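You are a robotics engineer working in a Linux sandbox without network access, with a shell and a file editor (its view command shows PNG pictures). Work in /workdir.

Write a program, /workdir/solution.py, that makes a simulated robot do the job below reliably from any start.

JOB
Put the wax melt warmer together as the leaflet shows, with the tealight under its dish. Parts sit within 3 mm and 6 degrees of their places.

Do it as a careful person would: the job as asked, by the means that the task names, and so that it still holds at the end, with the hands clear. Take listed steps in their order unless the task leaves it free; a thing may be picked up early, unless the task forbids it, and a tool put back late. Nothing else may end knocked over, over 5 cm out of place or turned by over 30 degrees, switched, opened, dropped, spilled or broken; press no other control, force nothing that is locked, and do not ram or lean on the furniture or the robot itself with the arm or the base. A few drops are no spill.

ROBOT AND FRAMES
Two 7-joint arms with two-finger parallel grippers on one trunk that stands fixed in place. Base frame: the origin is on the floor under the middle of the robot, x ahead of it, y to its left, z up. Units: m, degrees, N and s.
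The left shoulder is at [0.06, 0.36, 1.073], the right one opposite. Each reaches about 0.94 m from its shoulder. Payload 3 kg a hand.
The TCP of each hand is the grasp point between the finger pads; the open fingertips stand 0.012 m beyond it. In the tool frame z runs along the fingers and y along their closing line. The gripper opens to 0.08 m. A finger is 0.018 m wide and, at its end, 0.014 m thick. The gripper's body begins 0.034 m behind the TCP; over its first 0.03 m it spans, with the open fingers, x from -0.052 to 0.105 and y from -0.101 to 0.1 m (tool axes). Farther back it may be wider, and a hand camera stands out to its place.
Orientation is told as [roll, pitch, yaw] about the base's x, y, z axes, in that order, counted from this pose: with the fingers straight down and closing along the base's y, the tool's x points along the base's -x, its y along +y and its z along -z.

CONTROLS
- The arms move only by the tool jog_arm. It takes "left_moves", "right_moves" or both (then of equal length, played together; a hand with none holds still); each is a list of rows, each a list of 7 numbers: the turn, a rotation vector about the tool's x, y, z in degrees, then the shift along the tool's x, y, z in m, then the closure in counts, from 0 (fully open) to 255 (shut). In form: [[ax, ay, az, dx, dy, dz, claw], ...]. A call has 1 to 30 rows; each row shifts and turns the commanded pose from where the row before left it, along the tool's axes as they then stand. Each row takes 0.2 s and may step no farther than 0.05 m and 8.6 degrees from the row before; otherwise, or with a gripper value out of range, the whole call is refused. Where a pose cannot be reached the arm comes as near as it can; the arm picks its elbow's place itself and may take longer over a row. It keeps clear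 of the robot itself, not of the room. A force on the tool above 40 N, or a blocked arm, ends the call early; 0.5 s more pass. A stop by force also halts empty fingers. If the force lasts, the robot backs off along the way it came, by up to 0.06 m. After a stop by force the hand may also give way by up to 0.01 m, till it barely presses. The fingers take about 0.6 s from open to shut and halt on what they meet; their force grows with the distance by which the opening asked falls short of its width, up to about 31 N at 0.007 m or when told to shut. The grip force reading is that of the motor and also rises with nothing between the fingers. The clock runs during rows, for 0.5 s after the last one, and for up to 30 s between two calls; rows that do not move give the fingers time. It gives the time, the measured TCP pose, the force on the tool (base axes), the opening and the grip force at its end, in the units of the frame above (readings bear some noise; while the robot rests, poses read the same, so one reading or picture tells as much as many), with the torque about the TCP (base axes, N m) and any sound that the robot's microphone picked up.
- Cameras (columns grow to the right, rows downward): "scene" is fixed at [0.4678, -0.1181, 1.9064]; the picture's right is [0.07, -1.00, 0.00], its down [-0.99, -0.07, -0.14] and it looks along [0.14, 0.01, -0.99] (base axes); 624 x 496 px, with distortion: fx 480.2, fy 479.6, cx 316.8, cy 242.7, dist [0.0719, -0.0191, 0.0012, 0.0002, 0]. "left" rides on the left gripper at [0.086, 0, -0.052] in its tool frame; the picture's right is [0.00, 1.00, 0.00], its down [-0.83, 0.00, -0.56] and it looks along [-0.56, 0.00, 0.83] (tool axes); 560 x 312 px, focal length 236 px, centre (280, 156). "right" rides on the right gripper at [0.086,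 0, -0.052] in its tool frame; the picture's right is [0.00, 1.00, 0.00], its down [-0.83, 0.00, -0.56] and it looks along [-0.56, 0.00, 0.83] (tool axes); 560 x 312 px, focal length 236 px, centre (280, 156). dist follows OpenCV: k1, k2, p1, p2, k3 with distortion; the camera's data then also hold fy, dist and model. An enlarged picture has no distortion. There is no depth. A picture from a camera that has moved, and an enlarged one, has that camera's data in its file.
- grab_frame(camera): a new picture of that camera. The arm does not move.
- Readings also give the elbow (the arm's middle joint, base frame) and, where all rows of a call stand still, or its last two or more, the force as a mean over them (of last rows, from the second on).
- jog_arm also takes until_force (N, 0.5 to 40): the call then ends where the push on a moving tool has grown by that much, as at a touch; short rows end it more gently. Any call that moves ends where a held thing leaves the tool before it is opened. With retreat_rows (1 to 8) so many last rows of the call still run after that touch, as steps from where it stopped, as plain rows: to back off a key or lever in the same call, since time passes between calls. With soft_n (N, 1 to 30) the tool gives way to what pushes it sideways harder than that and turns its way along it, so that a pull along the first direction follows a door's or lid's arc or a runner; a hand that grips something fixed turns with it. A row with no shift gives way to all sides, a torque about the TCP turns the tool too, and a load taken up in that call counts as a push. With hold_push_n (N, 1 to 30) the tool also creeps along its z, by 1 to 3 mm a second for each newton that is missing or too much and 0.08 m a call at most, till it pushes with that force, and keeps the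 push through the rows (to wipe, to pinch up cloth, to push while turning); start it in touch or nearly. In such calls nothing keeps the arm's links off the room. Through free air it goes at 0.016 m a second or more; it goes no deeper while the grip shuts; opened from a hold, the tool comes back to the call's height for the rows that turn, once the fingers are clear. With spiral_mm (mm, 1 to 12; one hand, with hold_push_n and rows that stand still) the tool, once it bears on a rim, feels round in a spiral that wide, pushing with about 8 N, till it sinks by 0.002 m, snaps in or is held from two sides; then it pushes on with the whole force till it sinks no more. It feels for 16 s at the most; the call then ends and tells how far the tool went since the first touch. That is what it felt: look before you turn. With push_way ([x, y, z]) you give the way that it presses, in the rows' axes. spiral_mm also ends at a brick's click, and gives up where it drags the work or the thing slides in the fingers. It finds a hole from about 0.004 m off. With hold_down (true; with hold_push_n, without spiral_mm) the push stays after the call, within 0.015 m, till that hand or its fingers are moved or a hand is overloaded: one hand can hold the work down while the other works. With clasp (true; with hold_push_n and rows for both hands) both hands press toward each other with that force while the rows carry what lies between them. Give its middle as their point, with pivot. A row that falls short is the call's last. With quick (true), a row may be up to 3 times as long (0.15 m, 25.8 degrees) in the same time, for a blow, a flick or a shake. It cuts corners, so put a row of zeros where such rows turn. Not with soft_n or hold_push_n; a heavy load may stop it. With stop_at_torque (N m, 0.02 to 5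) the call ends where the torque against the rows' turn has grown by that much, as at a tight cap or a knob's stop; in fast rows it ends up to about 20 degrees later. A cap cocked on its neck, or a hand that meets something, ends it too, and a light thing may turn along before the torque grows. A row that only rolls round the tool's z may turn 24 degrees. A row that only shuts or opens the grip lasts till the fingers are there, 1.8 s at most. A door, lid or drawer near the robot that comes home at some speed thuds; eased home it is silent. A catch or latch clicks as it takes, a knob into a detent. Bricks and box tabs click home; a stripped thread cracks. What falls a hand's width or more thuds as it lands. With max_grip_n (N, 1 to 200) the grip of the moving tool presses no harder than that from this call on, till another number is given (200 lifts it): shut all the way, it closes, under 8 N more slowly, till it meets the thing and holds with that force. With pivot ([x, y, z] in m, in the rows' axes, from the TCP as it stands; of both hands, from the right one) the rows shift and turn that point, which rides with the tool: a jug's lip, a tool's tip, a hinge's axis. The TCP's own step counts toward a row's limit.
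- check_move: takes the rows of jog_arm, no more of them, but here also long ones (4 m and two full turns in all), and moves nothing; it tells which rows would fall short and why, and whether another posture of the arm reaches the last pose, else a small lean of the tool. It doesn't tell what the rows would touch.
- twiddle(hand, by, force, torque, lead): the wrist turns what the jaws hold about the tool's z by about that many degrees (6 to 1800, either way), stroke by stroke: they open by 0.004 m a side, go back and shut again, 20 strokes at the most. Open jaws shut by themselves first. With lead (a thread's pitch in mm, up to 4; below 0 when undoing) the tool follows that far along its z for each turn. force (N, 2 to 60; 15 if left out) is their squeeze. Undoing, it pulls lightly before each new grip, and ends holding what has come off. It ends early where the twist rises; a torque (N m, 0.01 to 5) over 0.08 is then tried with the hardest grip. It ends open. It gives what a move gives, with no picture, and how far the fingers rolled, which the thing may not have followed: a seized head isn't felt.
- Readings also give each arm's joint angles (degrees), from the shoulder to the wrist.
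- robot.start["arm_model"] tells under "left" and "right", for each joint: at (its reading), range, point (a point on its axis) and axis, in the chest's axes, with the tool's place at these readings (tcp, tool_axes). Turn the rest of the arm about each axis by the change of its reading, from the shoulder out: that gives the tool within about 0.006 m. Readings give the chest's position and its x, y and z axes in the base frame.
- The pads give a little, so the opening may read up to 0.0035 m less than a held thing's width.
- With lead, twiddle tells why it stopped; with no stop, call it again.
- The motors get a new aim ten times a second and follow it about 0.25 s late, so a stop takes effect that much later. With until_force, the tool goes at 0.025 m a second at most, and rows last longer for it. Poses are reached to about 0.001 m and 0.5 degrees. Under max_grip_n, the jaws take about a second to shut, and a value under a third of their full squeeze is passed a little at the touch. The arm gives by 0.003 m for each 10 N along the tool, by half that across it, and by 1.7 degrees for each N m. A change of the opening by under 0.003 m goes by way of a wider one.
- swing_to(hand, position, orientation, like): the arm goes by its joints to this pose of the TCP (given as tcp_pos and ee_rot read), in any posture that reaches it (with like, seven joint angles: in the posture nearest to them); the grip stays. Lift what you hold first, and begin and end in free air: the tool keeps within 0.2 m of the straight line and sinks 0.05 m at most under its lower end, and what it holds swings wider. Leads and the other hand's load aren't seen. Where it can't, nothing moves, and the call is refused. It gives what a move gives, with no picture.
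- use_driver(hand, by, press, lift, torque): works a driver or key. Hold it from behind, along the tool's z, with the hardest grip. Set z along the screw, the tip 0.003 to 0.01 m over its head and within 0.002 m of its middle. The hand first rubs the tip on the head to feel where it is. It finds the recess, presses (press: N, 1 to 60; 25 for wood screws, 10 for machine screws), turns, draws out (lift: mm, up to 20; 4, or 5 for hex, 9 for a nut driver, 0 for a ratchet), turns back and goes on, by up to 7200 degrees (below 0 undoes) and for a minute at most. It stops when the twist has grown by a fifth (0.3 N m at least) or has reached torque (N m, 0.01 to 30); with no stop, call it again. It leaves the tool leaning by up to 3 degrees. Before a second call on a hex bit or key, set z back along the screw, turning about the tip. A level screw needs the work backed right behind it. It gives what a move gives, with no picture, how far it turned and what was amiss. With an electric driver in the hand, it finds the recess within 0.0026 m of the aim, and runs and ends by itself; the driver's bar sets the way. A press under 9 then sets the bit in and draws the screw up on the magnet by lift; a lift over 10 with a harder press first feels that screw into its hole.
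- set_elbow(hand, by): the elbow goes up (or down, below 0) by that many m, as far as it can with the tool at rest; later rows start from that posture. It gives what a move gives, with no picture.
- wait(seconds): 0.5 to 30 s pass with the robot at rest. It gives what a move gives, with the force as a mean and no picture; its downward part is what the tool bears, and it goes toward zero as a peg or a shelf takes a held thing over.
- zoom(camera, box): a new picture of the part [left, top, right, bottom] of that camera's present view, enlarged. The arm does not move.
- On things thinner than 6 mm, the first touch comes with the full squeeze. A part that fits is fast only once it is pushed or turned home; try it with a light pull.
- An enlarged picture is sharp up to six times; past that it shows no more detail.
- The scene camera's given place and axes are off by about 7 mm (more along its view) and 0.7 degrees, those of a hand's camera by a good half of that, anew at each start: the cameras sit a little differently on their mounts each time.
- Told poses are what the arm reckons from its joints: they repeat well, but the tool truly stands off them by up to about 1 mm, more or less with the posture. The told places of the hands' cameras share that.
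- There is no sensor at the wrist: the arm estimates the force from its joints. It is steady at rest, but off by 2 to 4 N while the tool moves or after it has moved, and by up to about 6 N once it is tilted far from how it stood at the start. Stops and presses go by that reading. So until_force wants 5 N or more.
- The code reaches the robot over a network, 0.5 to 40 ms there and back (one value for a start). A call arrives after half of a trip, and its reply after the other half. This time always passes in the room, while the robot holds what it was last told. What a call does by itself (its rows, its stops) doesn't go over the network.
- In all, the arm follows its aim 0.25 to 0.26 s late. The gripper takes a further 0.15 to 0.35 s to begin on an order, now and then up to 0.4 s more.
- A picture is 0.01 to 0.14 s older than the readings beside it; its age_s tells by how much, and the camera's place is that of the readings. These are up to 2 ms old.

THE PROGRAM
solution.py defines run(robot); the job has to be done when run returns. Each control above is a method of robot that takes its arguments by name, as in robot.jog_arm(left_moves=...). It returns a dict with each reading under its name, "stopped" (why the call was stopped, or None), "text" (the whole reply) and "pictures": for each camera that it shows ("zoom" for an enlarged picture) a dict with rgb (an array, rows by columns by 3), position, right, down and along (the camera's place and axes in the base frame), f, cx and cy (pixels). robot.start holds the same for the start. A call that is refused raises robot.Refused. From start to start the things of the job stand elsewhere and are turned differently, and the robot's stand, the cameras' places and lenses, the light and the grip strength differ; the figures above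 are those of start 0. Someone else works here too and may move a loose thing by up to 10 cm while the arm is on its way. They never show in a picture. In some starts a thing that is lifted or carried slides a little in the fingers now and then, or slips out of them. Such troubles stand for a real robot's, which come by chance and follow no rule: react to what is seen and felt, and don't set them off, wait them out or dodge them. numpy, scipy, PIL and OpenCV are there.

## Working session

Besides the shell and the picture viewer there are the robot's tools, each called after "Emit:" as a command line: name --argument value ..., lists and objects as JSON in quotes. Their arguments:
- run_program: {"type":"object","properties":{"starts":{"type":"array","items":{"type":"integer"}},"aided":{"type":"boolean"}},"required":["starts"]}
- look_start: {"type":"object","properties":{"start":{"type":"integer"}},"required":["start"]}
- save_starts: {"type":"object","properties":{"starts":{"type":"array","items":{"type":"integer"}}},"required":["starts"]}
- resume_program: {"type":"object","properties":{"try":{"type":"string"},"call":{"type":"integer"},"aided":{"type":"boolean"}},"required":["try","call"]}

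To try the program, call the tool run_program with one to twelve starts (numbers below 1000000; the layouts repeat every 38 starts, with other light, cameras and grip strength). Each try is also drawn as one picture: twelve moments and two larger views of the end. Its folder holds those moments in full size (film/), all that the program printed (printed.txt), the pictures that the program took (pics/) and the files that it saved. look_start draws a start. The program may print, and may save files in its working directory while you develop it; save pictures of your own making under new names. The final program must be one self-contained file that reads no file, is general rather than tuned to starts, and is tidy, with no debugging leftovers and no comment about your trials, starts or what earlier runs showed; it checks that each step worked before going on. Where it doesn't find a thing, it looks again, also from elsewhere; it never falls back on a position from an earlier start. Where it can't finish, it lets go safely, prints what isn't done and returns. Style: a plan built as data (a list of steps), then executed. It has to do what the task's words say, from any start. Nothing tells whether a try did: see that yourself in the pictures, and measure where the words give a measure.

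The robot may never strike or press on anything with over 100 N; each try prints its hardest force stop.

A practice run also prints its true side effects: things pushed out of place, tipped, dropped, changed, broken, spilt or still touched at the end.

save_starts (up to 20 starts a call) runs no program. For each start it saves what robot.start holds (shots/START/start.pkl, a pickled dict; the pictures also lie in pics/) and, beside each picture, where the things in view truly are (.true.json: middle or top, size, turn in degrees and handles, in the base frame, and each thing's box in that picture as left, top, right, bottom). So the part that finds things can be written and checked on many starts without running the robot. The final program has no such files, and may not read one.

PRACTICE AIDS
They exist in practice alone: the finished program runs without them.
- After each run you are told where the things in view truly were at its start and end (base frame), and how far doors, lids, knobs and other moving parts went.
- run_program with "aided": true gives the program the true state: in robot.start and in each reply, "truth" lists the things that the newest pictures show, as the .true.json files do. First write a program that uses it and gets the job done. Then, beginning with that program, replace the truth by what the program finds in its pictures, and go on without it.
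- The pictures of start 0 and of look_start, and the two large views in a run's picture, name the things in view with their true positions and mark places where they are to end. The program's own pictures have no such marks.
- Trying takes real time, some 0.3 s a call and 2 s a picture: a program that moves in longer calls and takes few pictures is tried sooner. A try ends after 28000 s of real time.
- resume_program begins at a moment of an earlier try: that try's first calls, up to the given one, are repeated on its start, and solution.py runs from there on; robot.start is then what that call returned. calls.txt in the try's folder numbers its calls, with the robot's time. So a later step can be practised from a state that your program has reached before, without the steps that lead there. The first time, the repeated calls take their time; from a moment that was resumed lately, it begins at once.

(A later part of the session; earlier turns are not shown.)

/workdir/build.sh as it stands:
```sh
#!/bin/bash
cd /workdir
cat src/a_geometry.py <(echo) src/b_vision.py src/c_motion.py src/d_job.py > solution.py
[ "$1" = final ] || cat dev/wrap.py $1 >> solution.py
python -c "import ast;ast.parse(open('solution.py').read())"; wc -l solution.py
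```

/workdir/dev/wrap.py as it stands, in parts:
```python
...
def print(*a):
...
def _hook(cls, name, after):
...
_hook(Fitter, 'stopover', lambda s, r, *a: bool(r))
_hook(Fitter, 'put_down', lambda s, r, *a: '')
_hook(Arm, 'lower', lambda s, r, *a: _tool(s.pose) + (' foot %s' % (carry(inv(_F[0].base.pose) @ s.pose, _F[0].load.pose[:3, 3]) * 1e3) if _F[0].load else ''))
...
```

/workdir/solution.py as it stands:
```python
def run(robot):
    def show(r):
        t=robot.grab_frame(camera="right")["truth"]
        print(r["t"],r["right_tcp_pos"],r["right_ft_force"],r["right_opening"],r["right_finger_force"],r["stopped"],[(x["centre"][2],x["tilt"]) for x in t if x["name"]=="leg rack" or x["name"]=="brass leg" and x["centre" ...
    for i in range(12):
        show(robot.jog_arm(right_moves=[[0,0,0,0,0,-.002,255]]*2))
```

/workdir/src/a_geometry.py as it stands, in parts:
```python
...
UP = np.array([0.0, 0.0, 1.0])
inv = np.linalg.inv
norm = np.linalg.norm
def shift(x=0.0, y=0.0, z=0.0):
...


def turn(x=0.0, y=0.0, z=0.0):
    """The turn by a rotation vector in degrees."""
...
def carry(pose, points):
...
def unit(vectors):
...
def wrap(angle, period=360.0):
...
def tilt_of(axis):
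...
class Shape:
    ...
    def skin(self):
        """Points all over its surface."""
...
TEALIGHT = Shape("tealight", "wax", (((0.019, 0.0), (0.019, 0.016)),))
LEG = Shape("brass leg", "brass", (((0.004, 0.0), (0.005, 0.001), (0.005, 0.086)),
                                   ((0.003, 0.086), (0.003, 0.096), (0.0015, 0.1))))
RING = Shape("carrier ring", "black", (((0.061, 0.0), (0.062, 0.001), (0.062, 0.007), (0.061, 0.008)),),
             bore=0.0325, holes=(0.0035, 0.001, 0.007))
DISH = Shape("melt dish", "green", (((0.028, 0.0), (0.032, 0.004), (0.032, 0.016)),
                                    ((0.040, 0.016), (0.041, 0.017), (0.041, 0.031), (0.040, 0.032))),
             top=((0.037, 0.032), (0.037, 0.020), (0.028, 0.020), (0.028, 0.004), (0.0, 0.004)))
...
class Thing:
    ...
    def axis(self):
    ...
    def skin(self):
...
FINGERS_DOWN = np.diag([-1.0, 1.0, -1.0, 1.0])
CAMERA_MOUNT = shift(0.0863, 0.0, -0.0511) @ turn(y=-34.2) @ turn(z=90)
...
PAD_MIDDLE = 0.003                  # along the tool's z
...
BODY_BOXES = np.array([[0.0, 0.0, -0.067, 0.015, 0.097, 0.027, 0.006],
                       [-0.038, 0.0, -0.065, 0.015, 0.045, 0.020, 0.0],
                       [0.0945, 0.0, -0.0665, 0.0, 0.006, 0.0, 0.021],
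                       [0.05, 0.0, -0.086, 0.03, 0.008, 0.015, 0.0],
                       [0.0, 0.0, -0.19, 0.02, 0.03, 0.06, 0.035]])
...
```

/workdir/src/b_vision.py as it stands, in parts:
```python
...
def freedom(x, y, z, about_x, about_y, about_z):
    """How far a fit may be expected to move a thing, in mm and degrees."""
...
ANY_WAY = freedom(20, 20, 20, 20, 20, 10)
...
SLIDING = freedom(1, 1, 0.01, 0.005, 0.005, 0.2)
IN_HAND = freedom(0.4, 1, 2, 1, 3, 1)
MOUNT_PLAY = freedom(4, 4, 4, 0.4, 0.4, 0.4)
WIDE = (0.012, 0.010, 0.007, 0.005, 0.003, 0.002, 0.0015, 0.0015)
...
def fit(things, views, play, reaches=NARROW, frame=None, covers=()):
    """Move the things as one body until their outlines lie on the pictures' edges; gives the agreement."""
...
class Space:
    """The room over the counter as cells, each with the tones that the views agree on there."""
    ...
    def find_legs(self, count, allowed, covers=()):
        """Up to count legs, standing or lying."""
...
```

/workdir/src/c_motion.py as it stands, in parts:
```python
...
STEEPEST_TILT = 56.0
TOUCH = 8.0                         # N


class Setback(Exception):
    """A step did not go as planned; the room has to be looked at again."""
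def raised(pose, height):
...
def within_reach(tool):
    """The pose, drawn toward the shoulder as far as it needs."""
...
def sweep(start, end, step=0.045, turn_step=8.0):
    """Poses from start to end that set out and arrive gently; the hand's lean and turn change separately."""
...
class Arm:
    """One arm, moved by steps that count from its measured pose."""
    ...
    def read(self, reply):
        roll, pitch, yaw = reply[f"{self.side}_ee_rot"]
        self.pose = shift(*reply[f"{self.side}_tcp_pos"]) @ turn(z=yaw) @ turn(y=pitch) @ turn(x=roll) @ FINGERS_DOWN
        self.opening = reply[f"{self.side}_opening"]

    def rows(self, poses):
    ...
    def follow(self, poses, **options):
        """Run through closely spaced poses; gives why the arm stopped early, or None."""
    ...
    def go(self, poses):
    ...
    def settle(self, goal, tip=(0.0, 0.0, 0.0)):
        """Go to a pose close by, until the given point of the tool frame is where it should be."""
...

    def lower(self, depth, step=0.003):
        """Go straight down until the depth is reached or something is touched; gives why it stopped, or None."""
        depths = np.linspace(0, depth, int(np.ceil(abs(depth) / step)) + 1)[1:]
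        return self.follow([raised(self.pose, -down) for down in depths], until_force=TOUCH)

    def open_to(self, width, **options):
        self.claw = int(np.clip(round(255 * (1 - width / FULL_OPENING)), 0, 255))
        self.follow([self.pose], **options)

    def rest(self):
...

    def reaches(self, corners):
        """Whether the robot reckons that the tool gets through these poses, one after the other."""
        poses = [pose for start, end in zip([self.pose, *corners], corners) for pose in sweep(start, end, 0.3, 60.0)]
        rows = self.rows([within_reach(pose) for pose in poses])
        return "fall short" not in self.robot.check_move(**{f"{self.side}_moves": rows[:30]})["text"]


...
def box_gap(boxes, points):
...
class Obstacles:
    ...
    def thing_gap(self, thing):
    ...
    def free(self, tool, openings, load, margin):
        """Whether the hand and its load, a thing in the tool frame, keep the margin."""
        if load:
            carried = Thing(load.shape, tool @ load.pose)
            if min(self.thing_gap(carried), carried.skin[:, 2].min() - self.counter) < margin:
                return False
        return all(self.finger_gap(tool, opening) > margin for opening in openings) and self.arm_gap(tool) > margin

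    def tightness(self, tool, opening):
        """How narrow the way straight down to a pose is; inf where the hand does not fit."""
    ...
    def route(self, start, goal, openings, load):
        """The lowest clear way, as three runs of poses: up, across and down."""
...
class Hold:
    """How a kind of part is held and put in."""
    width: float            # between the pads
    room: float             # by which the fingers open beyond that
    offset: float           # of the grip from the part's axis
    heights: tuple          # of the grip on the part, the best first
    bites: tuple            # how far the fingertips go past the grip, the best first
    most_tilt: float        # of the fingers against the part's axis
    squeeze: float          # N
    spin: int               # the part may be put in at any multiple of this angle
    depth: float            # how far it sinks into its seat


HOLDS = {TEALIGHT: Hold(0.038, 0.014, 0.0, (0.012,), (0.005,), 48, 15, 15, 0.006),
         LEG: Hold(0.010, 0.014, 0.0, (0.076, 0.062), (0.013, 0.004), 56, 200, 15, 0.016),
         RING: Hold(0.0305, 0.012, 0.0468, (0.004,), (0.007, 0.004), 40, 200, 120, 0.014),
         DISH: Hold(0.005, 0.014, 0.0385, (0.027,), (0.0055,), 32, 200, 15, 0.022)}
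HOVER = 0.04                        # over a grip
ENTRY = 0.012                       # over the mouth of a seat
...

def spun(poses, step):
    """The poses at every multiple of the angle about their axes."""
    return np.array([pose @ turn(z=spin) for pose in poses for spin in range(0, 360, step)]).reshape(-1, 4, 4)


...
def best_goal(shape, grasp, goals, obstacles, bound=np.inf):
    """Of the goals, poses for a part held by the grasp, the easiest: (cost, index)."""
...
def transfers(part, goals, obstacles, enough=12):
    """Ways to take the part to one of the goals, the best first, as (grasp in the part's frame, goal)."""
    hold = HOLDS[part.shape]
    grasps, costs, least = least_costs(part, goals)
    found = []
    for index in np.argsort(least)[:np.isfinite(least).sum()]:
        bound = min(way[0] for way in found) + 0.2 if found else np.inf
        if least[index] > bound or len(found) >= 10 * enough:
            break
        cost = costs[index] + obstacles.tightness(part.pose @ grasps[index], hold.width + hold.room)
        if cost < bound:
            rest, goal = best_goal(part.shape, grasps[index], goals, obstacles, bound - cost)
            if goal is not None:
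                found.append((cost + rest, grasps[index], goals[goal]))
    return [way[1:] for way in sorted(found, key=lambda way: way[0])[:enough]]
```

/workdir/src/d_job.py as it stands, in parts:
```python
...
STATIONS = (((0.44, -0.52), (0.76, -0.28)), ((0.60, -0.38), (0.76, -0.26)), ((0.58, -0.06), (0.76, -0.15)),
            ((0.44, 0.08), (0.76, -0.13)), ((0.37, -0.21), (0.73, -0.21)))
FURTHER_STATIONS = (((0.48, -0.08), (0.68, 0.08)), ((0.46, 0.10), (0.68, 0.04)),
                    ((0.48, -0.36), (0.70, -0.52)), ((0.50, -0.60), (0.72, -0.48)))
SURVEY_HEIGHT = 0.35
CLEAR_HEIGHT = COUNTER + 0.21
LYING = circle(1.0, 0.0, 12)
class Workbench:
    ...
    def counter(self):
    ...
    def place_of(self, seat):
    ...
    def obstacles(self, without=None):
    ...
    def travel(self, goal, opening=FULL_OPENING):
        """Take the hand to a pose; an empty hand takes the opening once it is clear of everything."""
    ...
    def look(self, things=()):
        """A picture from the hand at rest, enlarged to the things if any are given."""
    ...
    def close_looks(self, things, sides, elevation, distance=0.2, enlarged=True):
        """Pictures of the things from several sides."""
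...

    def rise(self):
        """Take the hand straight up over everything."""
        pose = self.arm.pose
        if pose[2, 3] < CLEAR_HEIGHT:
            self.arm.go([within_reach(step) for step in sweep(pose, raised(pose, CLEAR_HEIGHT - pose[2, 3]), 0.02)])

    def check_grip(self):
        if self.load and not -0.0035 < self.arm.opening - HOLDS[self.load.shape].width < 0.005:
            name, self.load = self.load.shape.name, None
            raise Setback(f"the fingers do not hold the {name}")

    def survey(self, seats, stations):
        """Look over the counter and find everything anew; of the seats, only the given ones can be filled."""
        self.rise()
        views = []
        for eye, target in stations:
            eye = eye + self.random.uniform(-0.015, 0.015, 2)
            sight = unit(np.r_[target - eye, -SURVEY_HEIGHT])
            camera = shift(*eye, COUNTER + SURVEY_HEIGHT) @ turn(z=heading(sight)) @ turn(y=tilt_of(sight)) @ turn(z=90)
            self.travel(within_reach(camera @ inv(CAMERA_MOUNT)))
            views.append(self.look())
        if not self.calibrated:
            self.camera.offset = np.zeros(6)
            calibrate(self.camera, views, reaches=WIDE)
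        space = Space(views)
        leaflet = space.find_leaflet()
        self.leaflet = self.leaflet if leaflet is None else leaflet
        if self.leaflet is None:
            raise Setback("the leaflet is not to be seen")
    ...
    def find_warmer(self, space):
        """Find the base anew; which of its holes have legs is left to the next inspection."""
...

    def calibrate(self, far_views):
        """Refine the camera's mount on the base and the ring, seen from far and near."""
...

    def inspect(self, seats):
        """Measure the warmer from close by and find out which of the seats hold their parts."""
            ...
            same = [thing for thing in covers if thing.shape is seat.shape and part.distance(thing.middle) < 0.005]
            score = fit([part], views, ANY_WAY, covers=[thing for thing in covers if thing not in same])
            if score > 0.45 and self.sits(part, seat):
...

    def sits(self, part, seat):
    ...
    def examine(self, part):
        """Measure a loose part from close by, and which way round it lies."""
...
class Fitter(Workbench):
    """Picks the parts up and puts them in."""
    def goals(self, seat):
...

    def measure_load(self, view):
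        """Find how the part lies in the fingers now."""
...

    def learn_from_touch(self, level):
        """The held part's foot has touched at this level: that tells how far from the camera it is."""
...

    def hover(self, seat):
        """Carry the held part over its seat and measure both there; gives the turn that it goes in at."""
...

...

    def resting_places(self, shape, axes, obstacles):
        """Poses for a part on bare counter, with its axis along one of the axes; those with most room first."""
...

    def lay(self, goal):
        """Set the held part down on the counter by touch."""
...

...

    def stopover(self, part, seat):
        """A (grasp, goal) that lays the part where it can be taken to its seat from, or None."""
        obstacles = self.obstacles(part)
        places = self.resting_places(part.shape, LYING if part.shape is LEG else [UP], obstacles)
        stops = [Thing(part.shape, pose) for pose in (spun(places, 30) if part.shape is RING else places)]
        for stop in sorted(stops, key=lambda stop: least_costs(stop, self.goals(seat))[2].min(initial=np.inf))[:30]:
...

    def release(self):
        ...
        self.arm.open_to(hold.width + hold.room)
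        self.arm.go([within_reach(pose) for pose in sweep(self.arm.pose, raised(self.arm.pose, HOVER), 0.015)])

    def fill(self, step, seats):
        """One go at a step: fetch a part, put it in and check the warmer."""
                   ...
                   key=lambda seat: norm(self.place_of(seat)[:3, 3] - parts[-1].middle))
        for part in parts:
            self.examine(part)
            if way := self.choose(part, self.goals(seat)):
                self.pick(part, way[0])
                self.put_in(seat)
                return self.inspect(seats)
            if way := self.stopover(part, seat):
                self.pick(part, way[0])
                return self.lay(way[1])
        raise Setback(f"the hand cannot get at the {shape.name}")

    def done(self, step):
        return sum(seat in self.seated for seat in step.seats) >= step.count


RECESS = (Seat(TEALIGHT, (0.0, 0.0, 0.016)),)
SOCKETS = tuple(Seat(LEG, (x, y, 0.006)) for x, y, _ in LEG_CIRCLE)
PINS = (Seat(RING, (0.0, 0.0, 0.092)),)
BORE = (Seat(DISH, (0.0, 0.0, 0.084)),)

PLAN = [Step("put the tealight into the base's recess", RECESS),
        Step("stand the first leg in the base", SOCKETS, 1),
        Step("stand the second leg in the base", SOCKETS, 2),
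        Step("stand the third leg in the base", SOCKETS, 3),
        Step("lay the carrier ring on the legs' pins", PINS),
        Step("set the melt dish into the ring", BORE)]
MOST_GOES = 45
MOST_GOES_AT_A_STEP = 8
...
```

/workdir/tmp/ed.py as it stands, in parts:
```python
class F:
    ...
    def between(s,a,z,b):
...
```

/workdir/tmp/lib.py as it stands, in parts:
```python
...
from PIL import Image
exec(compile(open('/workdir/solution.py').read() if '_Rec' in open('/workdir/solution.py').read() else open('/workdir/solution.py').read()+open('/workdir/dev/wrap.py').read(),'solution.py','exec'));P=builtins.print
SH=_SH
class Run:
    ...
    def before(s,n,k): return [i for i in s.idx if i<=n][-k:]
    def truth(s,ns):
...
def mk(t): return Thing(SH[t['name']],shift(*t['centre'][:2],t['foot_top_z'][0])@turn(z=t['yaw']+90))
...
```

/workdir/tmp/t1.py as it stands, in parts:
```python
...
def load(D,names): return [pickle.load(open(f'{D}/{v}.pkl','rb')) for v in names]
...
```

```bash
cd /workdir && ./build.sh && cat > tmp/x.py <<'E'
from lib import *
r=Run('010_start9')
P([j['range'] for j in r.start['arm_model']['right']['joints']] if 'joints' in r.start['arm_model']['right'] else r.start['arm_model']['right'].keys())
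for n in list(range(2,18))+list(range(205,259)):
    c=r.calls[n-1]
    if c[0]=='jog_arm':P(n,len(c[1]['right_moves']),np.round(c[2].get('right_tcp_pos'),2).tolist(),np.round(c[2]['right_ee_rot']).astype(int),np.round(c[2]['right_joint angles']).astype(int),np.round(c[2]['right_elbow'],2).tolist())
E
python tmp/x.py; tmp/lg 010_start0 "sitting|PRINT" 200;  grep -B1 "PRINT" runs/010_start0/log.txt | head -1 | sed 's/.*|//'; tmp/lg 010_start12 "foot|PRINT|measure_l|put_d" 170 | sed -n 3,22p
```

```text
1486 solution.py
dict_keys(['at', 'range', 'point', 'axis', 'slides', 'tcp', 'tool_axes'])
2 11 [0.52, -0.47, 1.23] [  0 -14  38] [ 11 -24 -24 120   2  72 -50] [0.01, -0.4, 1.39]
5 10 [0.65, -0.34, 1.21] [ 0  2 38] [ 16   7 -16  90   1  85 -37] [0.18, -0.35, 1.38]
8 16 [0.66, -0.09, 1.2] [  0   4 -31] [ 31  22 -10  69   7  92  52] [0.24, -0.27, 1.34]
11 10 [0.52, 0.03, 1.23] [  0 -13 -34] [ 48   7  -4  88 -12  83  80] [0.14, -0.28, 1.38]
14 12 [0.47, -0.2, 1.23] [  0 -12  -2] [ 45 -30 -16 127 -15  73  35] [0.01, -0.44, 1.39]
17 17 [0.81, -0.21, 1.04] [  0  -8 -40] [ 29  43 -26  64  12  71  46] [0.31, -0.26, 1.25]
205 4 [0.8, -0.2, 1.12] [  0 -17 -39] [ 55  52 -70  68  38  75  35] [0.27, -0.19, 1.25]
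206 18 [0.53, -0.45, 1.23] [  0 -14  37] [ 114   29 -141  118   31   80  -70] [0.07, -0.25, 1.38]
209 10 [0.66, -0.32, 1.2] [ 0  4 33] [ 128  -23 -111   84  -22   92  -16] [0.21, -0.43, 1.35]
212 14 [0.64, -0.1, 1.2] [  0   3 -24] [ 157  -30 -114   75  -25   93   62] [0.26, -0.37, 1.33]
215 10 [0.51, 0.03, 1.23] [  0 -14 -32] [ 157  -14 -103   90  -27   86   88] [0.18, -0.32, 1.37]
218 12 [0.47, -0.22, 1.23] [  0 -11   1] [ 96 -55 -48 124 -47  92  56] [0.15, -0.58, 1.3]
221 11 [0.54, -0.03, 1.21] [ 0 -3 38] [141 -41 -78  94 -42  92  25] [0.26, -0.42, 1.32]
224 13 [0.54, 0.05, 1.21] [ 0  0 -5] [164 -41 -93  79 -41  96  69] [0.28, -0.34, 1.31]
227 20 [0.55, -0.42, 1.21] [  0  -3 -35] [ 88 -54 -61 109 -49 100  66] [0.13, -0.6, 1.29]
230 16 [0.58, -0.56, 1.21] [ 0 -2 31] [ 93 -67 -63  94 -63 112 -12] [0.15, -0.63, 1.23]
233 18 [0.81, -0.26, 1.08] [  0 -17  59] [140 -76 -82  70 -72  87 -26] [0.34, -0.49, 1.16]
236 22 [0.79, -0.21, 1.08] [  0 -17 -34] [150 -63 -94  72 -80  90  76] [0.35, -0.43, 1.21]
239 4 [0.79, -0.21, 1.12] [  0 -17 -34] [152 -61 -94  68 -78  93  74] [0.34, -0.42, 1.22]
240 18 [0.5, -0.46, 1.23] [  0 -15  35] [ 88 -82 -47 118 -60 107   2] [0.11, -0.67, 1.17]
243 11 [0.68, -0.33, 1.2] [ 0  6 40] [131 -60 -75  75 -63 116  -5] [0.29, -0.51, 1.25]
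246 16 [0.66, -0.1, 1.2] [  0   6 -29] [157 -54 -89  64 -52 108  76] [0.33, -0.38, 1.26]
249 11 [0.52, 0.03, 1.23] [  0 -14 -33] [158 -41 -82  86 -55 102 102] [0.27, -0.36, 1.32]
252 12 [0.48, -0.2, 1.23] [  0 -10  -3] [115 -68 -50 119 -58 106  69] [0.23, -0.58, 1.24]
255 11 [0.55, -0.02, 1.21] [ 0 -2 37] [152 -60 -70  87 -60 107  32] [0.33, -0.41, 1.26]
258 13 [0.55, 0.05, 1.21] [1 0 0] [164 -45 -90  77 -45  98  65] [0.3, -0.34, 1.3]
262 379.5 not sitting leg@[669 -311 967] t2.9/0 e[-2.7 -1.5 0.5]
262 379.5 PRINT Setback: the brass leg does not sit in its place
 b0.82 b0.82 b0.82 t0.99 l0.94 l1.00 l0.97 r0.94 d0.81
 92 134.4 measure_load leg@[648 -298 993] t0.2/0 e[-0.2 -0.2 -0.6] slid [0.1 0.2 -0.1] [0.1 0.2 0. ] TRUE slid [-0.2 0.5 -0.2 0.5] | l1.00
 96 140.7 lower [648.3 -298.9 994.8] yaw6 tilt0 s0.520 foot [-24.8 -43.3 5.5] | 
130 188.6 measure_load leg@[582 -242 994] t0.2/0 e[0. -0.1 -0.9] slid [-0. 0.4 0.1] [0.2 -0. 0. ] TRUE slid [-0.1 0.8 -0.3 0.6] | l1.00
134 193.7 lower [582.9 -242.5 1008.4] yaw11 tilt0 s0.470 foot [-25. 43.4 19.7] | 
139 198.6 measure_load leg@[583 -242 993] t0.6/1 e[-0.9 -0.3 2.2] slid [0.1 -0.4 0.1] [0. 0.2 -0. ] TRUE slid [0.5 0.4 0.6 0.7] | l1.00
141 200.9 lower [585. -242. 1010.1] yaw11 tilt0 s0.472 foot [-24.6 43.1 23.6] | 
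146 205.8 measure_load leg@[583 -242 993] t0.2/0 e[-0.2 0.2 -0.6] slid [-0. 0.4 0.1] [-0.1 -0. 0. ] TRUE slid [0.3 0.4 -0.5 1.2] | l1.00
149 209.9 lower [583.1 -242.7 1008. ] yaw11 tilt0 s0.470 foot [-25.4 43.7 19.8] | 
154 214.8 measure_load leg@[584 -242 994] t0.4/0 e[-1.2 -0.4 1.6] slid [-0.1 0.1 0. ] [-0. -0.2 0. ] TRUE slid [0.5 0.8 -0.5 1.2] | l1.00
158 219.5 lower [584.5 -242.6 1008.5] yaw11 tilt0 s0.473 foot [-25.6 43.5 22.5] | 
160 221.7 PRINT Setback: the brass leg does not go into its place
163 231.5 lower [687.3 -450.3 988.3] yaw-9 tilt0 s0.560 foot [-115.3 -169.6 1.7] | 
166 235.4 put_down | 
213 303.7 measure_load leg@[582 -242 993] t0.6/0 e[0.3 0.3 -0.9] slid [0.3 0.4 0.3] [0.2 0.6 -0. ] TRUE slid [0.4 -0.3 -0.1 -0.2] | l1.00
217 310.1 lower [583. -242.5 994.2] yaw9 tilt1 s0.462 foot [-24.8 43.2 5.7] | 
251 356.7 measure_load leg@[665 -214 993] t0.1/0 e[-0.3 -0.3 0.1] slid [0.1 -0. -0.1] [0.1 0.2 0. ] TRUE slid [-0. 0.3 0.2 1. ] | l1.00
253 360.8 lower [664.7 -213.6 995.2] yaw15 tilt0 s0.549 foot [50.4 0.6 6. ] | 
288 410.6 measure_load ring@[632 -252 1032] t1.2/0 e[-1.2 -1.4 0.7] y0.8 slid [0.3 -0.5 -1. ] [0.5 1.2 -0.2] TRUE slid [-0.8 0.3 0.3 -0.5] | r0.91
292 415.9 lower [655.3 -290.7 1021.3] yaw29 tilt17 s0.476 foot [0.7 0.1 101.4] | 
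297 420.8 measure_load ring@[631 -252 1034] t4.3/4 e[-1.6 -1.8 0.7] y1.0 slid [-0. -0.3 -1.9] [-1.7 3.9 0.6] TRUE slid [-1.3 0.1 -1.4 -0.5] | r0.74
```

```bash
cd /workdir && cat > tmp/x.py <<'E'
from lib import *
r=Run('010_start12')
for n in list(range(129,150))+list(range(212,219))+list(range(288,303)):
    c=r.calls[n-1]
    if c[0] in('jog_arm','wait'):P(n,c[0][0],len(c[1].get('right_moves',[])),np.array(c[2].get('right_tcp_pos'))*1e3,np.array(c[2]['right_ee_rot']),c[2]['right_ft_force'],np.round(c[2]['right_joint angles']).astype(int)[:3],(c[2]['stopped'] or '')[:20])
    else: P([ (t['centre'],t['tilt']) for t in c[2]['truth'] if t['name']=='warmer base'])
E
python tmp/x.py; tmp/lg 010_start12 "inspect|calibrate" 100
```

```text
129 w 0 [ 582.2 -242.4 1023.2] [ 0.2  0.3 10.2] [-0.1, 0.6, 0.7] [12  1  0] 
[([0.632, -0.251, 0.921], 0)]
131 j 3 [ 583.7 -242.5 1015.2] [ 0.4  0.  10.7] [-1.3, 1.4, 0.4] [12  2  0] 
132 j 2 [ 583.2 -242.3 1016.4] [ 0.2  0.3 10.2] [-1.5, 0.9, -0.3] [12  2  0] 
133 j 2 [ 583.1 -242.6 1015. ] [ 0.4 -0.1 10.7] [-0.7, 1.3, 0.4] [12  2  0] 
134 j 14 [ 582.9 -242.5 1008.4] [ 0.4  0.  10.7] [-0.7, 0.5, -0.6] [12  2  0] stopped in row 8 (ri
135 w 0 [ 582.9 -242.5 1008.4] [ 0.4 -0.1 10.7] [-1.1, 1.0, 0.3] [12  2  0] 
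136 j 3 [ 582.8 -242.8 1020.6] [ 0.4 -0.1 10.7] [-1.1, 0.9, -1.3] [12  1  0] 
137 j 6 [ 584.9 -242.1 1020. ] [ 0.6  0.6 10.1] [-0.5, 0.6, -0.3] [12  2  0] 
138 w 0 [ 584.9 -242.1 1020.1] [ 0.6  0.5 10.1] [-0.2, 0.3, -0.5] [12  2  0] 
[([0.632, -0.251, 0.921], 0)]
140 j 2 [ 584.7 -242.2 1013.3] [ 0.4 -0.2 10.7] [-1.9, 2.2, 0.3] [12  2  0] 
141 j 14 [ 585.  -242.  1010.1] [ 0.4 -0.1 10.6] [-1.7, 0.6, 1.3] [12  2  0] stopped in row 4 (ri
142 w 0 [ 585.  -242.  1010.1] [ 0.4 -0.1 10.6] [-1.5, 0.7, 1.3] [12  2  0] 
143 j 3 [ 585.  -242.2 1022.6] [ 0.4 -0.2 10.6] [-1.3, -0.8, -1.9] [12  1  0] 
144 j 6 [ 583.3 -242.  1021.8] [ 0.4 -0.2 10.6] [-0.8, 0.6, 1.2] [12  1  0] 
145 w 0 [ 583.3 -242.1 1022. ] [ 0.4 -0.2 10.6] [-1.0, 1.1, 0.6] [12  1  0] 
[([0.632, -0.251, 0.921], 0)]
147 j 3 [ 583.8 -242.4 1014.7] [ 0.2  0.3 10.2] [-1.6, 0.9, -0.3] [12  2  1] 
148 j 2 [ 583.5 -242.5 1014.9] [ 0.4 -0.2 10.6] [-0.6, 1.6, -0.1] [12  2  0] 
149 j 14 [ 583.1 -242.7 1008. ] [ 0.4 -0.1 10.7] [-1.2, 0.2, 0.4] [12  2  1] stopped in row 7 (ri
212 w 0 [ 582.8 -241.6 1022. ] [-0.2 -0.1  8.6] [-1.8, 0.8, 0.2] [ 32   1 -20] 
[([0.632, -0.251, 0.921], 0)]
214 j 2 [ 583.6 -242.8 1015.4] [ 0.  -0.5  8.6] [-1.5, -0.8, 0.5] [ 32   2 -20] 
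215 j 2 [ 583.6 -242.6 1015.1] [ 0.4 -0.2  8.6] [-0.2, 1.3, -0.1] [ 32   2 -20] 
216 j 2 [ 583.5 -242.4 1015.2] [ 0.2 -1.   8.6] [-1.4, 1.5, 0.4] [ 32   1 -20] 
217 j 14 [ 583.  -242.5  994.2] [ 0.2 -0.9  8.6] [-2.0, 0.8, 1.8] [ 32   3 -19] stopped in row 14 (r
218 w 0 [ 583.  -242.5  994.2] [ 0.2 -0.9  8.6] [-2.0, 0.6, 1.7] [ 32   3 -19] 
[([0.632, -0.251, 0.921], 0)]
289 j 3 [ 654.5 -290.6 1031.5] [  0.4 -17.2  29.6] [-1.0, 0.5, -0.7] [ 8  4 -3] 
290 j 2 [ 655.4 -291.7 1030.7] [  0.9 -17.7  29.5] [-1.7, 0.2, -0.4] [ 8  5 -3] 
291 j 2 [ 654.9 -290.8 1031.2] [  0.6 -17.3  29.2] [-1.6, -0.1, -1.1] [ 8  4 -3] 
292 j 13 [ 655.3 -290.7 1021.3] [  1.1 -17.1  29. ] [-1.8, 0.2, -1.0] [ 8  6 -3] stopped in row 8 (ri
293 w 0 [ 655.3 -290.6 1021.8] [  0.5 -17.1  29.2] [-1.7, 0.5, -0.5] [ 8  5 -3] 
294 j 3 [ 654.4 -291.1 1033.8] [  0.5 -17.1  29.2] [-1.2, 0.5, -1.8] [ 8  4 -3] 
295 j 6 [ 655.5 -290.9 1038.3] [  0.9 -17.6  29.6] [-1.1, 0.4, -1.1] [ 8  4 -3] 
296 w 0 [ 655.5 -291.  1038.3] [  0.9 -17.5  29.6] [-1.2, 0.4, -1.4] [ 8  4 -3] 
[([0.632, -0.251, 0.921], 0)]
298 j 3 [ 654.9 -290.6 1030.4] [ -1.4 -21.5  30. ] [-1.7, 2.0, 0.3] [ 8  3 -2] 
299 j 2 [ 655.  -290.5 1030.9] [ -1.5 -21.6  30. ] [-2.2, 1.2, 0.2] [ 8  3 -2] 
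300 j 2 [ 655.2 -290.5 1031.2] [ -1.2 -21.   29.9] [-2.8, 1.0, 0.0] [ 8  4 -2] 
301 j 13 [ 655.5 -291.3 1013.2] [ -1.  -21.1  30.4] [-0.9, 1.2, 3.6] [ 8  5 -2] stopped in row 13 (r
302 w 0 [ 655.4 -291.3 1013.2] [ -1.  -21.   30.4] [-1.4, 0.5, 2.2] [ 8  5 -2] 
 25 40.4 calibrate [-2.27 4.28 1.12] [0.387 -0.076 0.009] base@[632 -252 921] t0.0/0 e[-0.4 -0.7 0. 
 31 51.3 inspect base@[632 -252 921] t0.0/0 e[-0.2 -0.6 -0.2] y0.3 | b0.94 b1.00 b0.88
 69 104.1 inspect base@[632 -251 921] t0.0/0 e[-0.3 -0.4 -0.1] y0.4; tealight@[631 -252 937] t0.4/0 
107 156.1 inspect base@[632 -252 921] t0.0/0 e[-0.2 -0.7 -0.4] y0.3; tealight@[631 -252 936] t0.1/0 
190 273.1 inspect base@[632 -252 921] t0.0/0 e[-0.2 -0.7 -0.4] y0.4; tealight@[631 -252 936] t0.3/0 
228 325.4 inspect base@[632 -252 921] t0.0/0 e[-0.3 -0.6 -0.2] y-0.0; tealight@[631 -252 936] t1.2/0
264 375.9 inspect base@[632 -251 921] t0.0/0 e[-0.3 -0.4 -0.5] y0.7; tealight@[631 -251 936] t0.2/0 
312 442.0 inspect base@[632 -252 921] t0.0/0 e[-0.3 -0.6 -0.5] y-0.2; tealight@[631 -252 936] t1.1/0
348 496.1 inspect base@[632 -252 921] t0.0/0 e[-0.3 -0.5 -0.4] y-0.1; tealight@[631 -251 936] t0.2/0
```

```bash
cd /workdir && cat > solution.py <<'E'
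def run(robot):
    def show(r):
        t=robot.grab_frame(camera="right")["truth"]
        print(r["t"],r["right_tcp_pos"],r["right_ft_force"],r["right_opening"],r["stopped"],[(x["centre"],x["tilt"]) for x in t if x["name"]=="warmer base" or x["name"]=="brass leg" and x["centre"][1]<-.2])
        print([l for l in r["text"].split("\n") if not l.startswith(("left","right_","chest","t:"))])
    show(robot.jog_arm(right_moves=[[0,0,0,0,0,0,255]]*2,hold_push_n=10,spiral_mm=3))
E
```

```text
(no output)
```

Emit:
resume_program --try "010_start12" --call 135 --aided true

```text
start 12: the program ran to its end; ended at 213 s after 2 calls; force stops 0; side effects: mw leg1 is still touched; picture: runs/014_start12/film.png
truly, at the start (base frame, m): warmer base middle [0.632, -0.251, 0.921], turned 79.0 degrees; white tealight middle [0.743, -0.52, 0.921], turned -127.0 degrees; brass leg middle [0.673, -0.005, 0.964], turned -88.0 degrees; brass leg middle [0.675, -0.055, 0.964], turned -88.0 degrees; brass leg middle [0.677, -0.105, 0.964], turned -88.0 degrees; carrier ring middle [0.877, -0.136, 0.928], turned -87.0 degrees; melt dish middle [0.848, -0.351, 0.926], turned -174.0 degrees; leg rack middle [0.675, -0.055, 0.923], turned -88.0 degrees
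truly, at the end (base frame, m): warmer base middle [0.632, -0.251, 0.921], turned 79.0 degrees; white tealight middle [0.631, -0.251, 0.937], turned -112.0 degrees; brass leg middle [0.673, -0.005, 0.964], turned -88.0 degrees; brass leg middle [0.582, -0.243, 0.966], turned -124.0 degrees; brass leg middle [0.648, -0.298, 0.966], turned -128.0 degrees; carrier ring middle [0.877, -0.136, 0.928], turned -87.0 degrees; melt dish middle [0.848, -0.351, 0.926], turned -174.0 degrees; leg rack middle [0.675, -0.055, 0.923], turned -88.0 degrees; ring rest middle [0.877, -0.136, 0.917], turned -87.0 degrees
truly, parts that move: sink unit cupboard door turns from 0 (shut) to 94 (open) degrees: 0 at the start, 0 to 0 on the way, 0 at the end
212.6 [0.5815, -0.2442, 0.9924] [2.0, 5.1, 7.1] 0.0092 None [([0.632, -0.251, 0.921], 0), ([0.582, -0.243, 0.966], 2), ([0.648, -0.298, 0.966], 0)]
["right joints allow a turn about the tool's z of: [110.0, -210.0]", 'the right tool went since the first touch: [-0.0015, -0.0019, -0.0019]']
```

Emit:
resume_program --try "010_start12" --call 142 --aided true

```text
start 12: the program ran to its end; ended at 205 s after 2 calls; force stops 0; side effects: mw leg1 is still touched; picture: runs/015_start12/film.png
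truly, at the start (base frame, m): warmer base middle [0.632, -0.251, 0.921], turned 79.0 degrees; white tealight middle [0.743, -0.52, 0.921], turned -127.0 degrees; brass leg middle [0.673, -0.005, 0.964], turned -88.0 degrees; brass leg middle [0.675, -0.055, 0.964], turned -88.0 degrees; brass leg middle [0.677, -0.105, 0.964], turned -88.0 degrees; carrier ring middle [0.877, -0.136, 0.928], turned -87.0 degrees; melt dish middle [0.848, -0.351, 0.926], turned -174.0 degrees; leg rack middle [0.675, -0.055, 0.923], turned -88.0 degrees
truly, at the end (base frame, m): warmer base middle [0.632, -0.251, 0.921], turned 79.0 degrees; white tealight middle [0.631, -0.251, 0.937], turned -112.0 degrees; brass leg middle [0.673, -0.005, 0.964], turned -88.0 degrees; brass leg middle [0.584, -0.242, 0.966], turned -125.0 degrees; brass leg middle [0.648, -0.298, 0.966], turned -128.0 degrees; carrier ring middle [0.877, -0.136, 0.928], turned -87.0 degrees; melt dish middle [0.848, -0.351, 0.926], turned -174.0 degrees; leg rack middle [0.675, -0.055, 0.923], turned -88.0 degrees; ring rest middle [0.877, -0.136, 0.917], turned -87.0 degrees
204.7 [0.5847, -0.242, 0.9944] [-1.0, 0.5, 2.1] 0.0092 stopped in row 2 (right hand): it sank and bears again, or is held from two sides; the commanded pose is now the measured one [([0.632, -0.251, 0.921], 0), ([0.584, -0.242, 0.966], 1), ([0.648, -0.298, 0.966], 0)]
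["right joints allow a turn about the tool's z of: [110.0, -210.0]", 'the right tool went since the first touch: [0.0001, 0.0002, -0.0149]', 'stopped in row 2 (right hand): it sank and bears again, or is held from two sides; the commanded pose is now the measured one']
```

```bash
cd /workdir && cat > solution.py <<'E'
def run(robot):
    def show(r):
        t=robot.grab_frame(camera="right")["truth"]
        print(r["t"],r["right_tcp_pos"],r["right_ee_rot"],r["right_ft_force"],r["stopped"],[(x["centre"],x["tilt"]) for x in t if x["name"]=="warmer base" or x["name"]=="brass leg" and x["centre"][1]<-.2])
    show(robot.jog_arm(right_moves=[[0,0,0,0,0,0.002,255]]*11,soft_n=3,until_force=14))
E
```

```text
(no output)
```

Emit:
resume_program --try "010_start12" --call 142 --aided true

```text
start 12: the program ran to its end; ended at 205 s after 2 calls; force stops 0; side effects: mw leg1 is still touched; picture: runs/016_start12/film.png
truly, at the start (base frame, m): warmer base middle [0.632, -0.251, 0.921], turned 79.0 degrees; white tealight middle [0.743, -0.52, 0.921], turned -127.0 degrees; brass leg middle [0.673, -0.005, 0.964], turned -88.0 degrees; brass leg middle [0.675, -0.055, 0.964], turned -88.0 degrees; brass leg middle [0.677, -0.105, 0.964], turned -88.0 degrees; carrier ring middle [0.877, -0.136, 0.928], turned -87.0 degrees; melt dish middle [0.848, -0.351, 0.926], turned -174.0 degrees; leg rack middle [0.675, -0.055, 0.923], turned -88.0 degrees
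truly, at the end (base frame, m): warmer base middle [0.632, -0.251, 0.921], turned 79.0 degrees; white tealight middle [0.631, -0.251, 0.937], turned -112.0 degrees; brass leg middle [0.673, -0.005, 0.964], turned -88.0 degrees; brass leg middle [0.584, -0.242, 0.966], turned -125.0 degrees; brass leg middle [0.648, -0.298, 0.966], turned -128.0 degrees; carrier ring middle [0.877, -0.136, 0.928], turned -87.0 degrees; melt dish middle [0.848, -0.351, 0.926], turned -174.0 degrees; leg rack middle [0.675, -0.055, 0.923], turned -88.0 degrees; ring rest middle [0.877, -0.136, 0.917], turned -87.0 degrees
204.6 [0.5847, -0.2422, 0.9942] [0.4, -0.2, 10.6] [-4.5, -0.3, 12.9] None [([0.632, -0.251, 0.921], 0), ([0.584, -0.242, 0.966], 1), ([0.648, -0.298, 0.966], 0)]
```

Emit:
resume_program --try "010_start12" --call 135 --aided true

```text
start 12: the program ran to its end; ended at 197 s after 2 calls; force stops 0; side effects: mw leg1 is still touched; picture: runs/017_start12/film.png
truly, at the start (base frame, m): warmer base middle [0.632, -0.251, 0.921], turned 79.0 degrees; white tealight middle [0.743, -0.52, 0.921], turned -127.0 degrees; brass leg middle [0.673, -0.005, 0.964], turned -88.0 degrees; brass leg middle [0.675, -0.055, 0.964], turned -88.0 degrees; brass leg middle [0.677, -0.105, 0.964], turned -88.0 degrees; carrier ring middle [0.877, -0.136, 0.928], turned -87.0 degrees; melt dish middle [0.848, -0.351, 0.926], turned -174.0 degrees; leg rack middle [0.675, -0.055, 0.923], turned -88.0 degrees
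truly, at the end (base frame, m): warmer base middle [0.632, -0.251, 0.921], turned 79.0 degrees; white tealight middle [0.631, -0.251, 0.937], turned -112.0 degrees; brass leg middle [0.673, -0.005, 0.964], turned -88.0 degrees; brass leg middle [0.583, -0.242, 0.966], turned -126.0 degrees; brass leg middle [0.648, -0.298, 0.966], turned -128.0 degrees; carrier ring middle [0.877, -0.136, 0.928], turned -87.0 degrees; melt dish middle [0.848, -0.351, 0.926], turned -174.0 degrees; leg rack middle [0.675, -0.055, 0.923], turned -88.0 degrees; ring rest middle [0.877, -0.136, 0.917], turned -87.0 degrees
197.4 [0.5833, -0.2424, 0.9944] [0.8, 0.1, 10.7] [-0.6, 0.0, 3.1] stopped in row 11 (right hand): the force on the tool changed by as much as was asked; the commanded pose now lies on the row's line, as far along as the tool got [([0.632, -0.251, 0.921], 0), ([0.583, -0.242, 0.966], 1), ([0.648, -0.298, 0.966], 0)]
```

```bash
cd /workdir && grep -h " pick " runs/010_*/log.txt | grep -E "dish|ring" | sed -E 's/.*s\) ([a-z]+)@.*open/\1/' | cut -c1-14 | tr '\n' ' '; cat tmp/ed.py; cat > tmp/e.py <<'E'
from ed import *
with F(B) as f:
    f.r('''IN_HAND =''','''SETTLING = freedom(0.7, 0.7, 2, 0.7, 0.7, 2)
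IN_HAND =''')
with F(C) as f:
    f.r('''TOUCH = 8.0                         # N
''','''TOUCH, FIRM_TOUCH = 8.0, 14.0       # N
HOME = shift(0.47, -0.30, 1.25) @ FINGERS_DOWN
HOME_JOINTS = [8.0, -25.0, 0.0, 120.0, 0.0, 85.0, 8.0]
''')
    f.r('''        self.opening = reply[f"{self.side}_opening"]
''','''        self.opening, self.joints = reply[f"{self.side}_opening"], reply[f"{self.side}_joint angles"]
''')
    f.between('    def lower(self','    def open_to','''    def lift(self, height):
        self.go([within_reach(pose) for pose in sweep(self.pose, raised(self.pose, height), 0.015)])

    def lower(self, depth, step=0.003, until_force=TOUCH, **options):
        """Go straight down until the depth is reached or something is touched."""
        depths = np.linspace(0, depth, int(np.ceil(abs(depth) / step)) + 1)[1:]
        self.follow([raised(self.pose, -down) for down in depths], until_force=until_force, **options)

''')
    f.r('''    def reaches(self''','''    def swing_home(self):
        self.read(self.robot.swing_to(hand=self.side, position=HOME[:3, 3].tolist(), orientation=[0.0, 0.0, 0.0],
                                      like=HOME_JOINTS))

    def reaches(self''')
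    f.between('        if load:\n            carried','        return all(self.finger_gap','''        for sag in (0.0, HOLDS[load.shape].sag) if load else ():
            carried = Thing(load.shape, raised(tool, -sag) @ load.pose)
            if min(self.thing_gap(carried), carried.skin[:, 2].min() - self.counter) < margin:
                return False
''')
    f.r('''    most_tilt: float        # of the fingers against the part's axis
    squeeze: float          # N
''','''    most_tilt: float        # of the fingers against the part's axis
    squeeze: float          # N
    sag: float              # room that is kept under it, in case it slides in the fingers
''')
    f.between('HOLDS = {','HOVER =','''HOLDS = {TEALIGHT: Hold(0.038, 0.014, 0.0, (0.012, 0.008), (0.005,), 176, 15, 0.005, 15, 0.006),
         LEG: Hold(0.010, 0.014, 0.0, (0.071, 0.060, 0.045, 0.030), (0.013, 0.004), 136, 200, 0.024, 15, 0.016),
         RING: Hold(0.0305, 0.012, 0.0468, (0.004,), (0.007, 0.004), 40, 200, 0.008, 120, 0.014),
         DISH: Hold(0.005, 0.014, 0.0385, (0.027,), (0.0055,), 32, 200, 0.005, 15, 0.022)}
''')
    f.r('''        cost = costs[index] + obstacles.tightness(part.pose @ grasps[index], hold.width + hold.room)
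''','''        if box_gap(BODY_BOXES, carry(inv(grasps[index]), part.shape.skin)) < 0.003:
            continue
        cost = costs[index] + obstacles.tightness(part.pose @ grasps[index], hold.width + hold.room)
''')
    f.r('''def spun(poses''','''def ways_to_hang(part, tool):
    """The pose of a held part, and those that it takes if it slides or swings down in the fingers."""
    grip = carry(tool, UP * PAD_MIDDLE)
    lever = np.cross(UP, part.middle - grip)
    if norm(lever) < 0.01:
        return [raised(part.pose, -slide) for slide in np.arange(0, 0.4 * part.shape.height, 0.007)]
    return [shift(*grip) @ turn(*unit(lever) * angle) @ shift(*-grip) @ part.pose for angle in range(0, 91, 9)]


def spun(poses''')
with F(D) as f:
    f.between('FURTHER_STATIONS =','SURVEY_HEIGHT','''FURTHER_STATIONS = (((0.48, -0.08), (0.68, 0.08)), ((0.46, 0.08), (0.68, 0.02)),
                    ((0.48, -0.36), (0.70, -0.52)), ((0.50, -0.58), (0.72, -0.48)))
''')
    f.between('    def rise(self)','    def survey','''    def rise(self):
        """Take the hand straight up over everything."""
        if self.arm.pose[2, 3] < CLEAR_HEIGHT:
            self.arm.lift(CLEAR_HEIGHT - self.arm.pose[2, 3])

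    def unwind(self):
        """The upper arm twists further and further as the hand goes to and fro; take it back when it has."""
        if abs(self.arm.joints[2]) > 55:
            self.rise()
            self.travel(HOME)
            self.arm.swing_home()

    def check_grip(self):
        if self.load and self.arm.opening < 0.0015:
            name, self.load = self.load.shape.name, None
            raise Setback(f"the {name} has slipped out of the fingers")

''')
    f.r('''            self.travel(within_reach(camera @ inv(CAMERA_MOUNT)))
''','''            self.unwind()
            self.travel(within_reach(camera @ inv(CAMERA_MOUNT)))
''')
    f.r('''    def calibrate(self, far''','''    def follow_warmer(self, seats):
        """Find the warmer again near where it was, without taking the load away from over the counter."""
        self.rise()
        space = Space(self.close_looks([self.base], (-55, 0, 55), 62, 0.3, enlarged=False))
        legs = sum(seat.shape is LEG for seat in self.seated)
        self.find_warmer(space)
        self.loose += space.find_legs(legs, lambda points: norm((points - self.base.middle)[:, :2], axis=1) < 0.06)
        self.inspect(seats)

    def calibrate(self, far''')
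    f.r("fit([part], views, ANY_WAY, covers=[thing for","fit([part], views, SETTLING, covers=[thing for")
    f.between('    def measure_load','    def learn_from_touch','''    def measure_load(self):
        """Find how the part lies in the fingers now; gives the picture."""
        view, found = self.look(), []
        for rank, pose in enumerate(ways_to_hang(view.held, self.arm.pose)):
            view.held.pose = pose
            found.append((fit([view.held], [view], IN_HAND, WIDE, self.arm.pose) - 0.03 * bool(rank), view.held.pose))
        score, view.held.pose = max(found, key=lambda pair: pair[0])
        if score < 0.4:
            raise Setback(f"the {self.load.shape.name} has shifted in the fingers")
        self.load.pose = inv(self.arm.pose) @ view.held.pose
        return view

''')
    f.between('    def hover(self','    def resting_places','''    def aim(self, goals, depth):
        """The index of the easiest goal for the held part, and the pose that holds the part over it."""
        shape = self.load.shape
        _, index = best_goal(shape, inv(self.load.pose), goals, self.obstacles())
        if index is None:
            raise Setback(f"the {shape.name} cannot be set down as it is held")
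        return index, within_reach(raised(goals[index] @ inv(self.load.pose), depth + ENTRY + HOLDS[shape].sag))

    def bring(self, goals, depth=0.0):
        """Lift the held part, check how it hangs, and carry it over one of the goals; gives that one's index."""
        _, over = self.aim(goals, depth)
        self.arm.go(self.obstacles().route(self.arm.pose, over, [self.arm.opening], self.load)[0])
        self.measure_load()
        index, over = self.aim(goals, depth)
        self.travel(over)
        return index

    def put_in(self, seat, seats):
        """Line the held part up with its seat and lower it until it sits."""
        shape, hold = seat.shape, HOLDS[seat.shape]
        for _ in range(5):
            index, seen = self.bring(self.goals(seat), hold.depth), self.base.middle
            view = self.measure_load()
            if fit(self.warmer, [view], SLIDING, covers=self.things) < 0.35 or norm(self.base.middle - seen) > 0.004:
                self.follow_warmer(seats)
                seat = next(free for free in (seat, *seats) if free.shape is shape and free not in self.seated)
                continue
            tool = self.goals(seat)[index] @ inv(self.load.pose)
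            sunk = tool[2, 3] + 0.4 * hold.depth
            self.arm.settle(raised(tool, hold.depth + 0.005), self.load.pose[:3, 3])
            self.arm.lower(hold.depth + 0.011, 0.002)
            if shape is LEG and self.arm.pose[2, 3] > sunk:
                self.arm.lower(self.arm.pose[2, 3] - tool[2, 3] + 0.004, 0.002, FIRM_TOUCH, soft_n=3)
            self.arm.rest()
            self.check_grip()
            if self.arm.pose[2, 3] < sunk:
                self.seated[seat] = Thing(shape, self.place_of(seat))
                return self.release()
            self.learn_from_touch(self.place_of(seat)[2, 3] + hold.depth)
            self.arm.lift(ENTRY + hold.sag)
        raise Setback(f"the {shape.name} does not go into its place")

''')
    f.between('    def lay(self','    def stopover','''    def lay(self):
        """Lower the held part until it rests on something, and let it go."""
        self.arm.lower(self.arm.pose[2, 3] - self.counter - 0.01, 0.004)
        self.arm.rest()
        self.check_grip()
        self.loose.append(Thing(self.load.shape, self.arm.pose @ self.load.pose))
        self.release()

    def put_down(self):
        """Free the hand: set its load down level on bare counter, or else as it hangs."""
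        shape = self.load.shape
        places = self.resting_places(shape, [UP, *LYING] if shape is LEG else [UP], self.obstacles())
        try:
            self.bring(spun(places, 15))
        except Setback:
            if not self.load:
                raise
            if places:
                self.rise()
                aside = (places[0] - self.arm.pose @ self.load.pose)[:2, 3]
                self.arm.go(sweep(self.arm.pose, within_reach(shift(*aside) @ self.arm.pose), 0.02))
        self.lay()

''')
    f.r('''        places = self.resting_places(part.shape, LYING if part.shape is LEG else [UP], obstacles)
''','''        on_its_side = part.shape is LEG or part.axis[2] < 0.3
        places = self.resting_places(part.shape, LYING if on_its_side else [UP], obstacles)
''')
    f.r('''        self.arm.go([within_reach(pose) for pose in sweep(self.arm.pose, raised(self.arm.pose, HOVER), 0.015)])
''','''        self.arm.lift(HOVER)
''')
    f.r("self.put_in(seat)\n","self.put_in(seat, seats)\n")
    f.r('''                return self.lay(way[1])
''','''                self.bring(way[1][None])
                return self.lay()
''')
    s=f.s if hasattr(f,'s') else None
E
python tmp/e.py; python - <<'E'
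p='/workdir/src/d_job.py';s=open(p).read()
s=s[:s.index('MOST_GOES = 45')]+'''MOST_GOES = 9                       # at any one step


def run(robot):
    left = Arm(robot, "left")
    left.follow(sweep(left.pose, shift(0.36, 0.36, 1.27) @ FINGERS_DOWN))
    fitter = Fitter(robot)
    seats, goes, setbacks = [], Counter(), 1
    step = PLAN[0]
    while step and goes[step] < MOST_GOES:
        goes[step] += 1
        try:
            if fitter.load:
                fitter.put_down()
            if setbacks:
                fitter.survey(seats, STATIONS + FURTHER_STATIONS * (setbacks > 1))
            if step := fitter.first_open(PLAN):
                seats += [seat for seat in step.seats if seat not in seats]
                fitter.fill(step, seats)
            step, setbacks = fitter.first_open(PLAN), 0
        except (Setback, robot.Refused) as setback:
            print(f"Setback: {setback}")
            setbacks += 1
    try:
        fitter.withdraw()
    except (Setback, robot.Refused) as setback:
        print(f"Not done: take the hand clear ({setback})")
    for step in PLAN:
        if not fitter.done(step):
            print(f"Not done: {step.words}")
'''
s=s.replace('''>= step.count
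''','''>= step.count

    def first_open(self, plan):
        return next((step for step in plan if not self.done(step)), None)

    def withdraw(self):
        if self.load:
            self.put_down()
        self.rise()
        self.travel(HOME)
''')
s=s.replace('''        for part in parts:
            self.examine(part)''','''        self.unwind()
        for part in parts:
            self.examine(part)''')
open(p,'w').write(s)
p='/workdir/dev/wrap.py';s=open(p).read()
s=s.replace("_hook(Fitter, 'put_down'","_hook(Arm, 'swing_home', lambda s, r, *a: s.joints)\n_hook(Workbench, 'follow_warmer', lambda s, r, *a: '')\n_hook(Fitter, 'put_down'")
open(p,'w').write(s)
E
./build.sh; cat > tmp/x.py <<'E'
from lib import *
r=Run('010_start0')
ns=r.before(262,2);V=[r.view(n) for n in ns];T=[mk(t) for t in r.truth(ns) if t['name'] in SH]
for t in T:
    for play in (ANY_WAY,SETTLING):
        p=Thing(t.shape,shift(-.0005,-.0005,0)@t.pose);s=fit([p],V,play,covers=[x for x in T if x is not t]);P(t.shape.name,round(s,2),(p.middle-t.middle)*1e3,tilt_of(p.axis).round(1),end='   ')
    P()
E
python tmp/x.py
```

```text
ring 0.0292 |  dish 0.0048 |  ring 0.0299 |  dish 0.0039 |  ring 0.0303 |  dish 0.0052 |  ring 0.0299 |  dish 0.0047 |  class F:
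    def __init__(s,n): s.n='/workdir/'+n;s.t=open(s.n).read()
    def r(s,a,b,all=False):
        assert a in s.t,('missing',a[:80]);assert all or s.t.count(a)==1,('many',a[:80]);s.t=s.t.replace(a,b);return s
    def between(s,a,z,b):
        i=s.t.index(a);j=s.t.index(z,i+1) if z else len(s.t);s.t=s.t[:i]+b+s.t[j:];return s
    def __enter__(s): return s
    def __exit__(s,e,*k):
        if e is None: open(s.n,'w').write(s.t)
A,B,C,D,W='src/a_geometry.py','src/b_vision.py','src/c_motion.py','src/d_job.py','dev/wrap.py'
1559 solution.py
warmer base 0.85 [-0.2  0.4 -1. ] 0.3   warmer base 0.85 [-0.2  0.3 -0.9] 0.3   
tealight 1.0 [-0.1  0.8 -0.6] 0.1   tealight 0.98 [-0.2  0.6 -0.5] 0.1   
brass leg 1.0 [-1.6  0.5 -0.4] 0.3   brass leg 1.0 [-0.4  0.1 -0.7] 0.2   
brass leg 0.97 [-0.4  0.8 -0.8] 0.3   brass leg 0.99 [-0.4  0.7 -0.8] 0.3   
brass leg 0.97 [-2.1 -1.   0.2] 1.7   brass leg 0.97 [-0.9 -0.1 -0.6] 0.0   
carrier ring 0.94 [-0.1  0.4 -0.9] 0.3   carrier ring 0.94 [-0.2  0.4 -0.9] 0.2   
melt dish 0.82 [ 0.2  0.4 -0.8] 0.3   melt dish 0.81 [ 0.   0.2 -0.9] 0.3   
```

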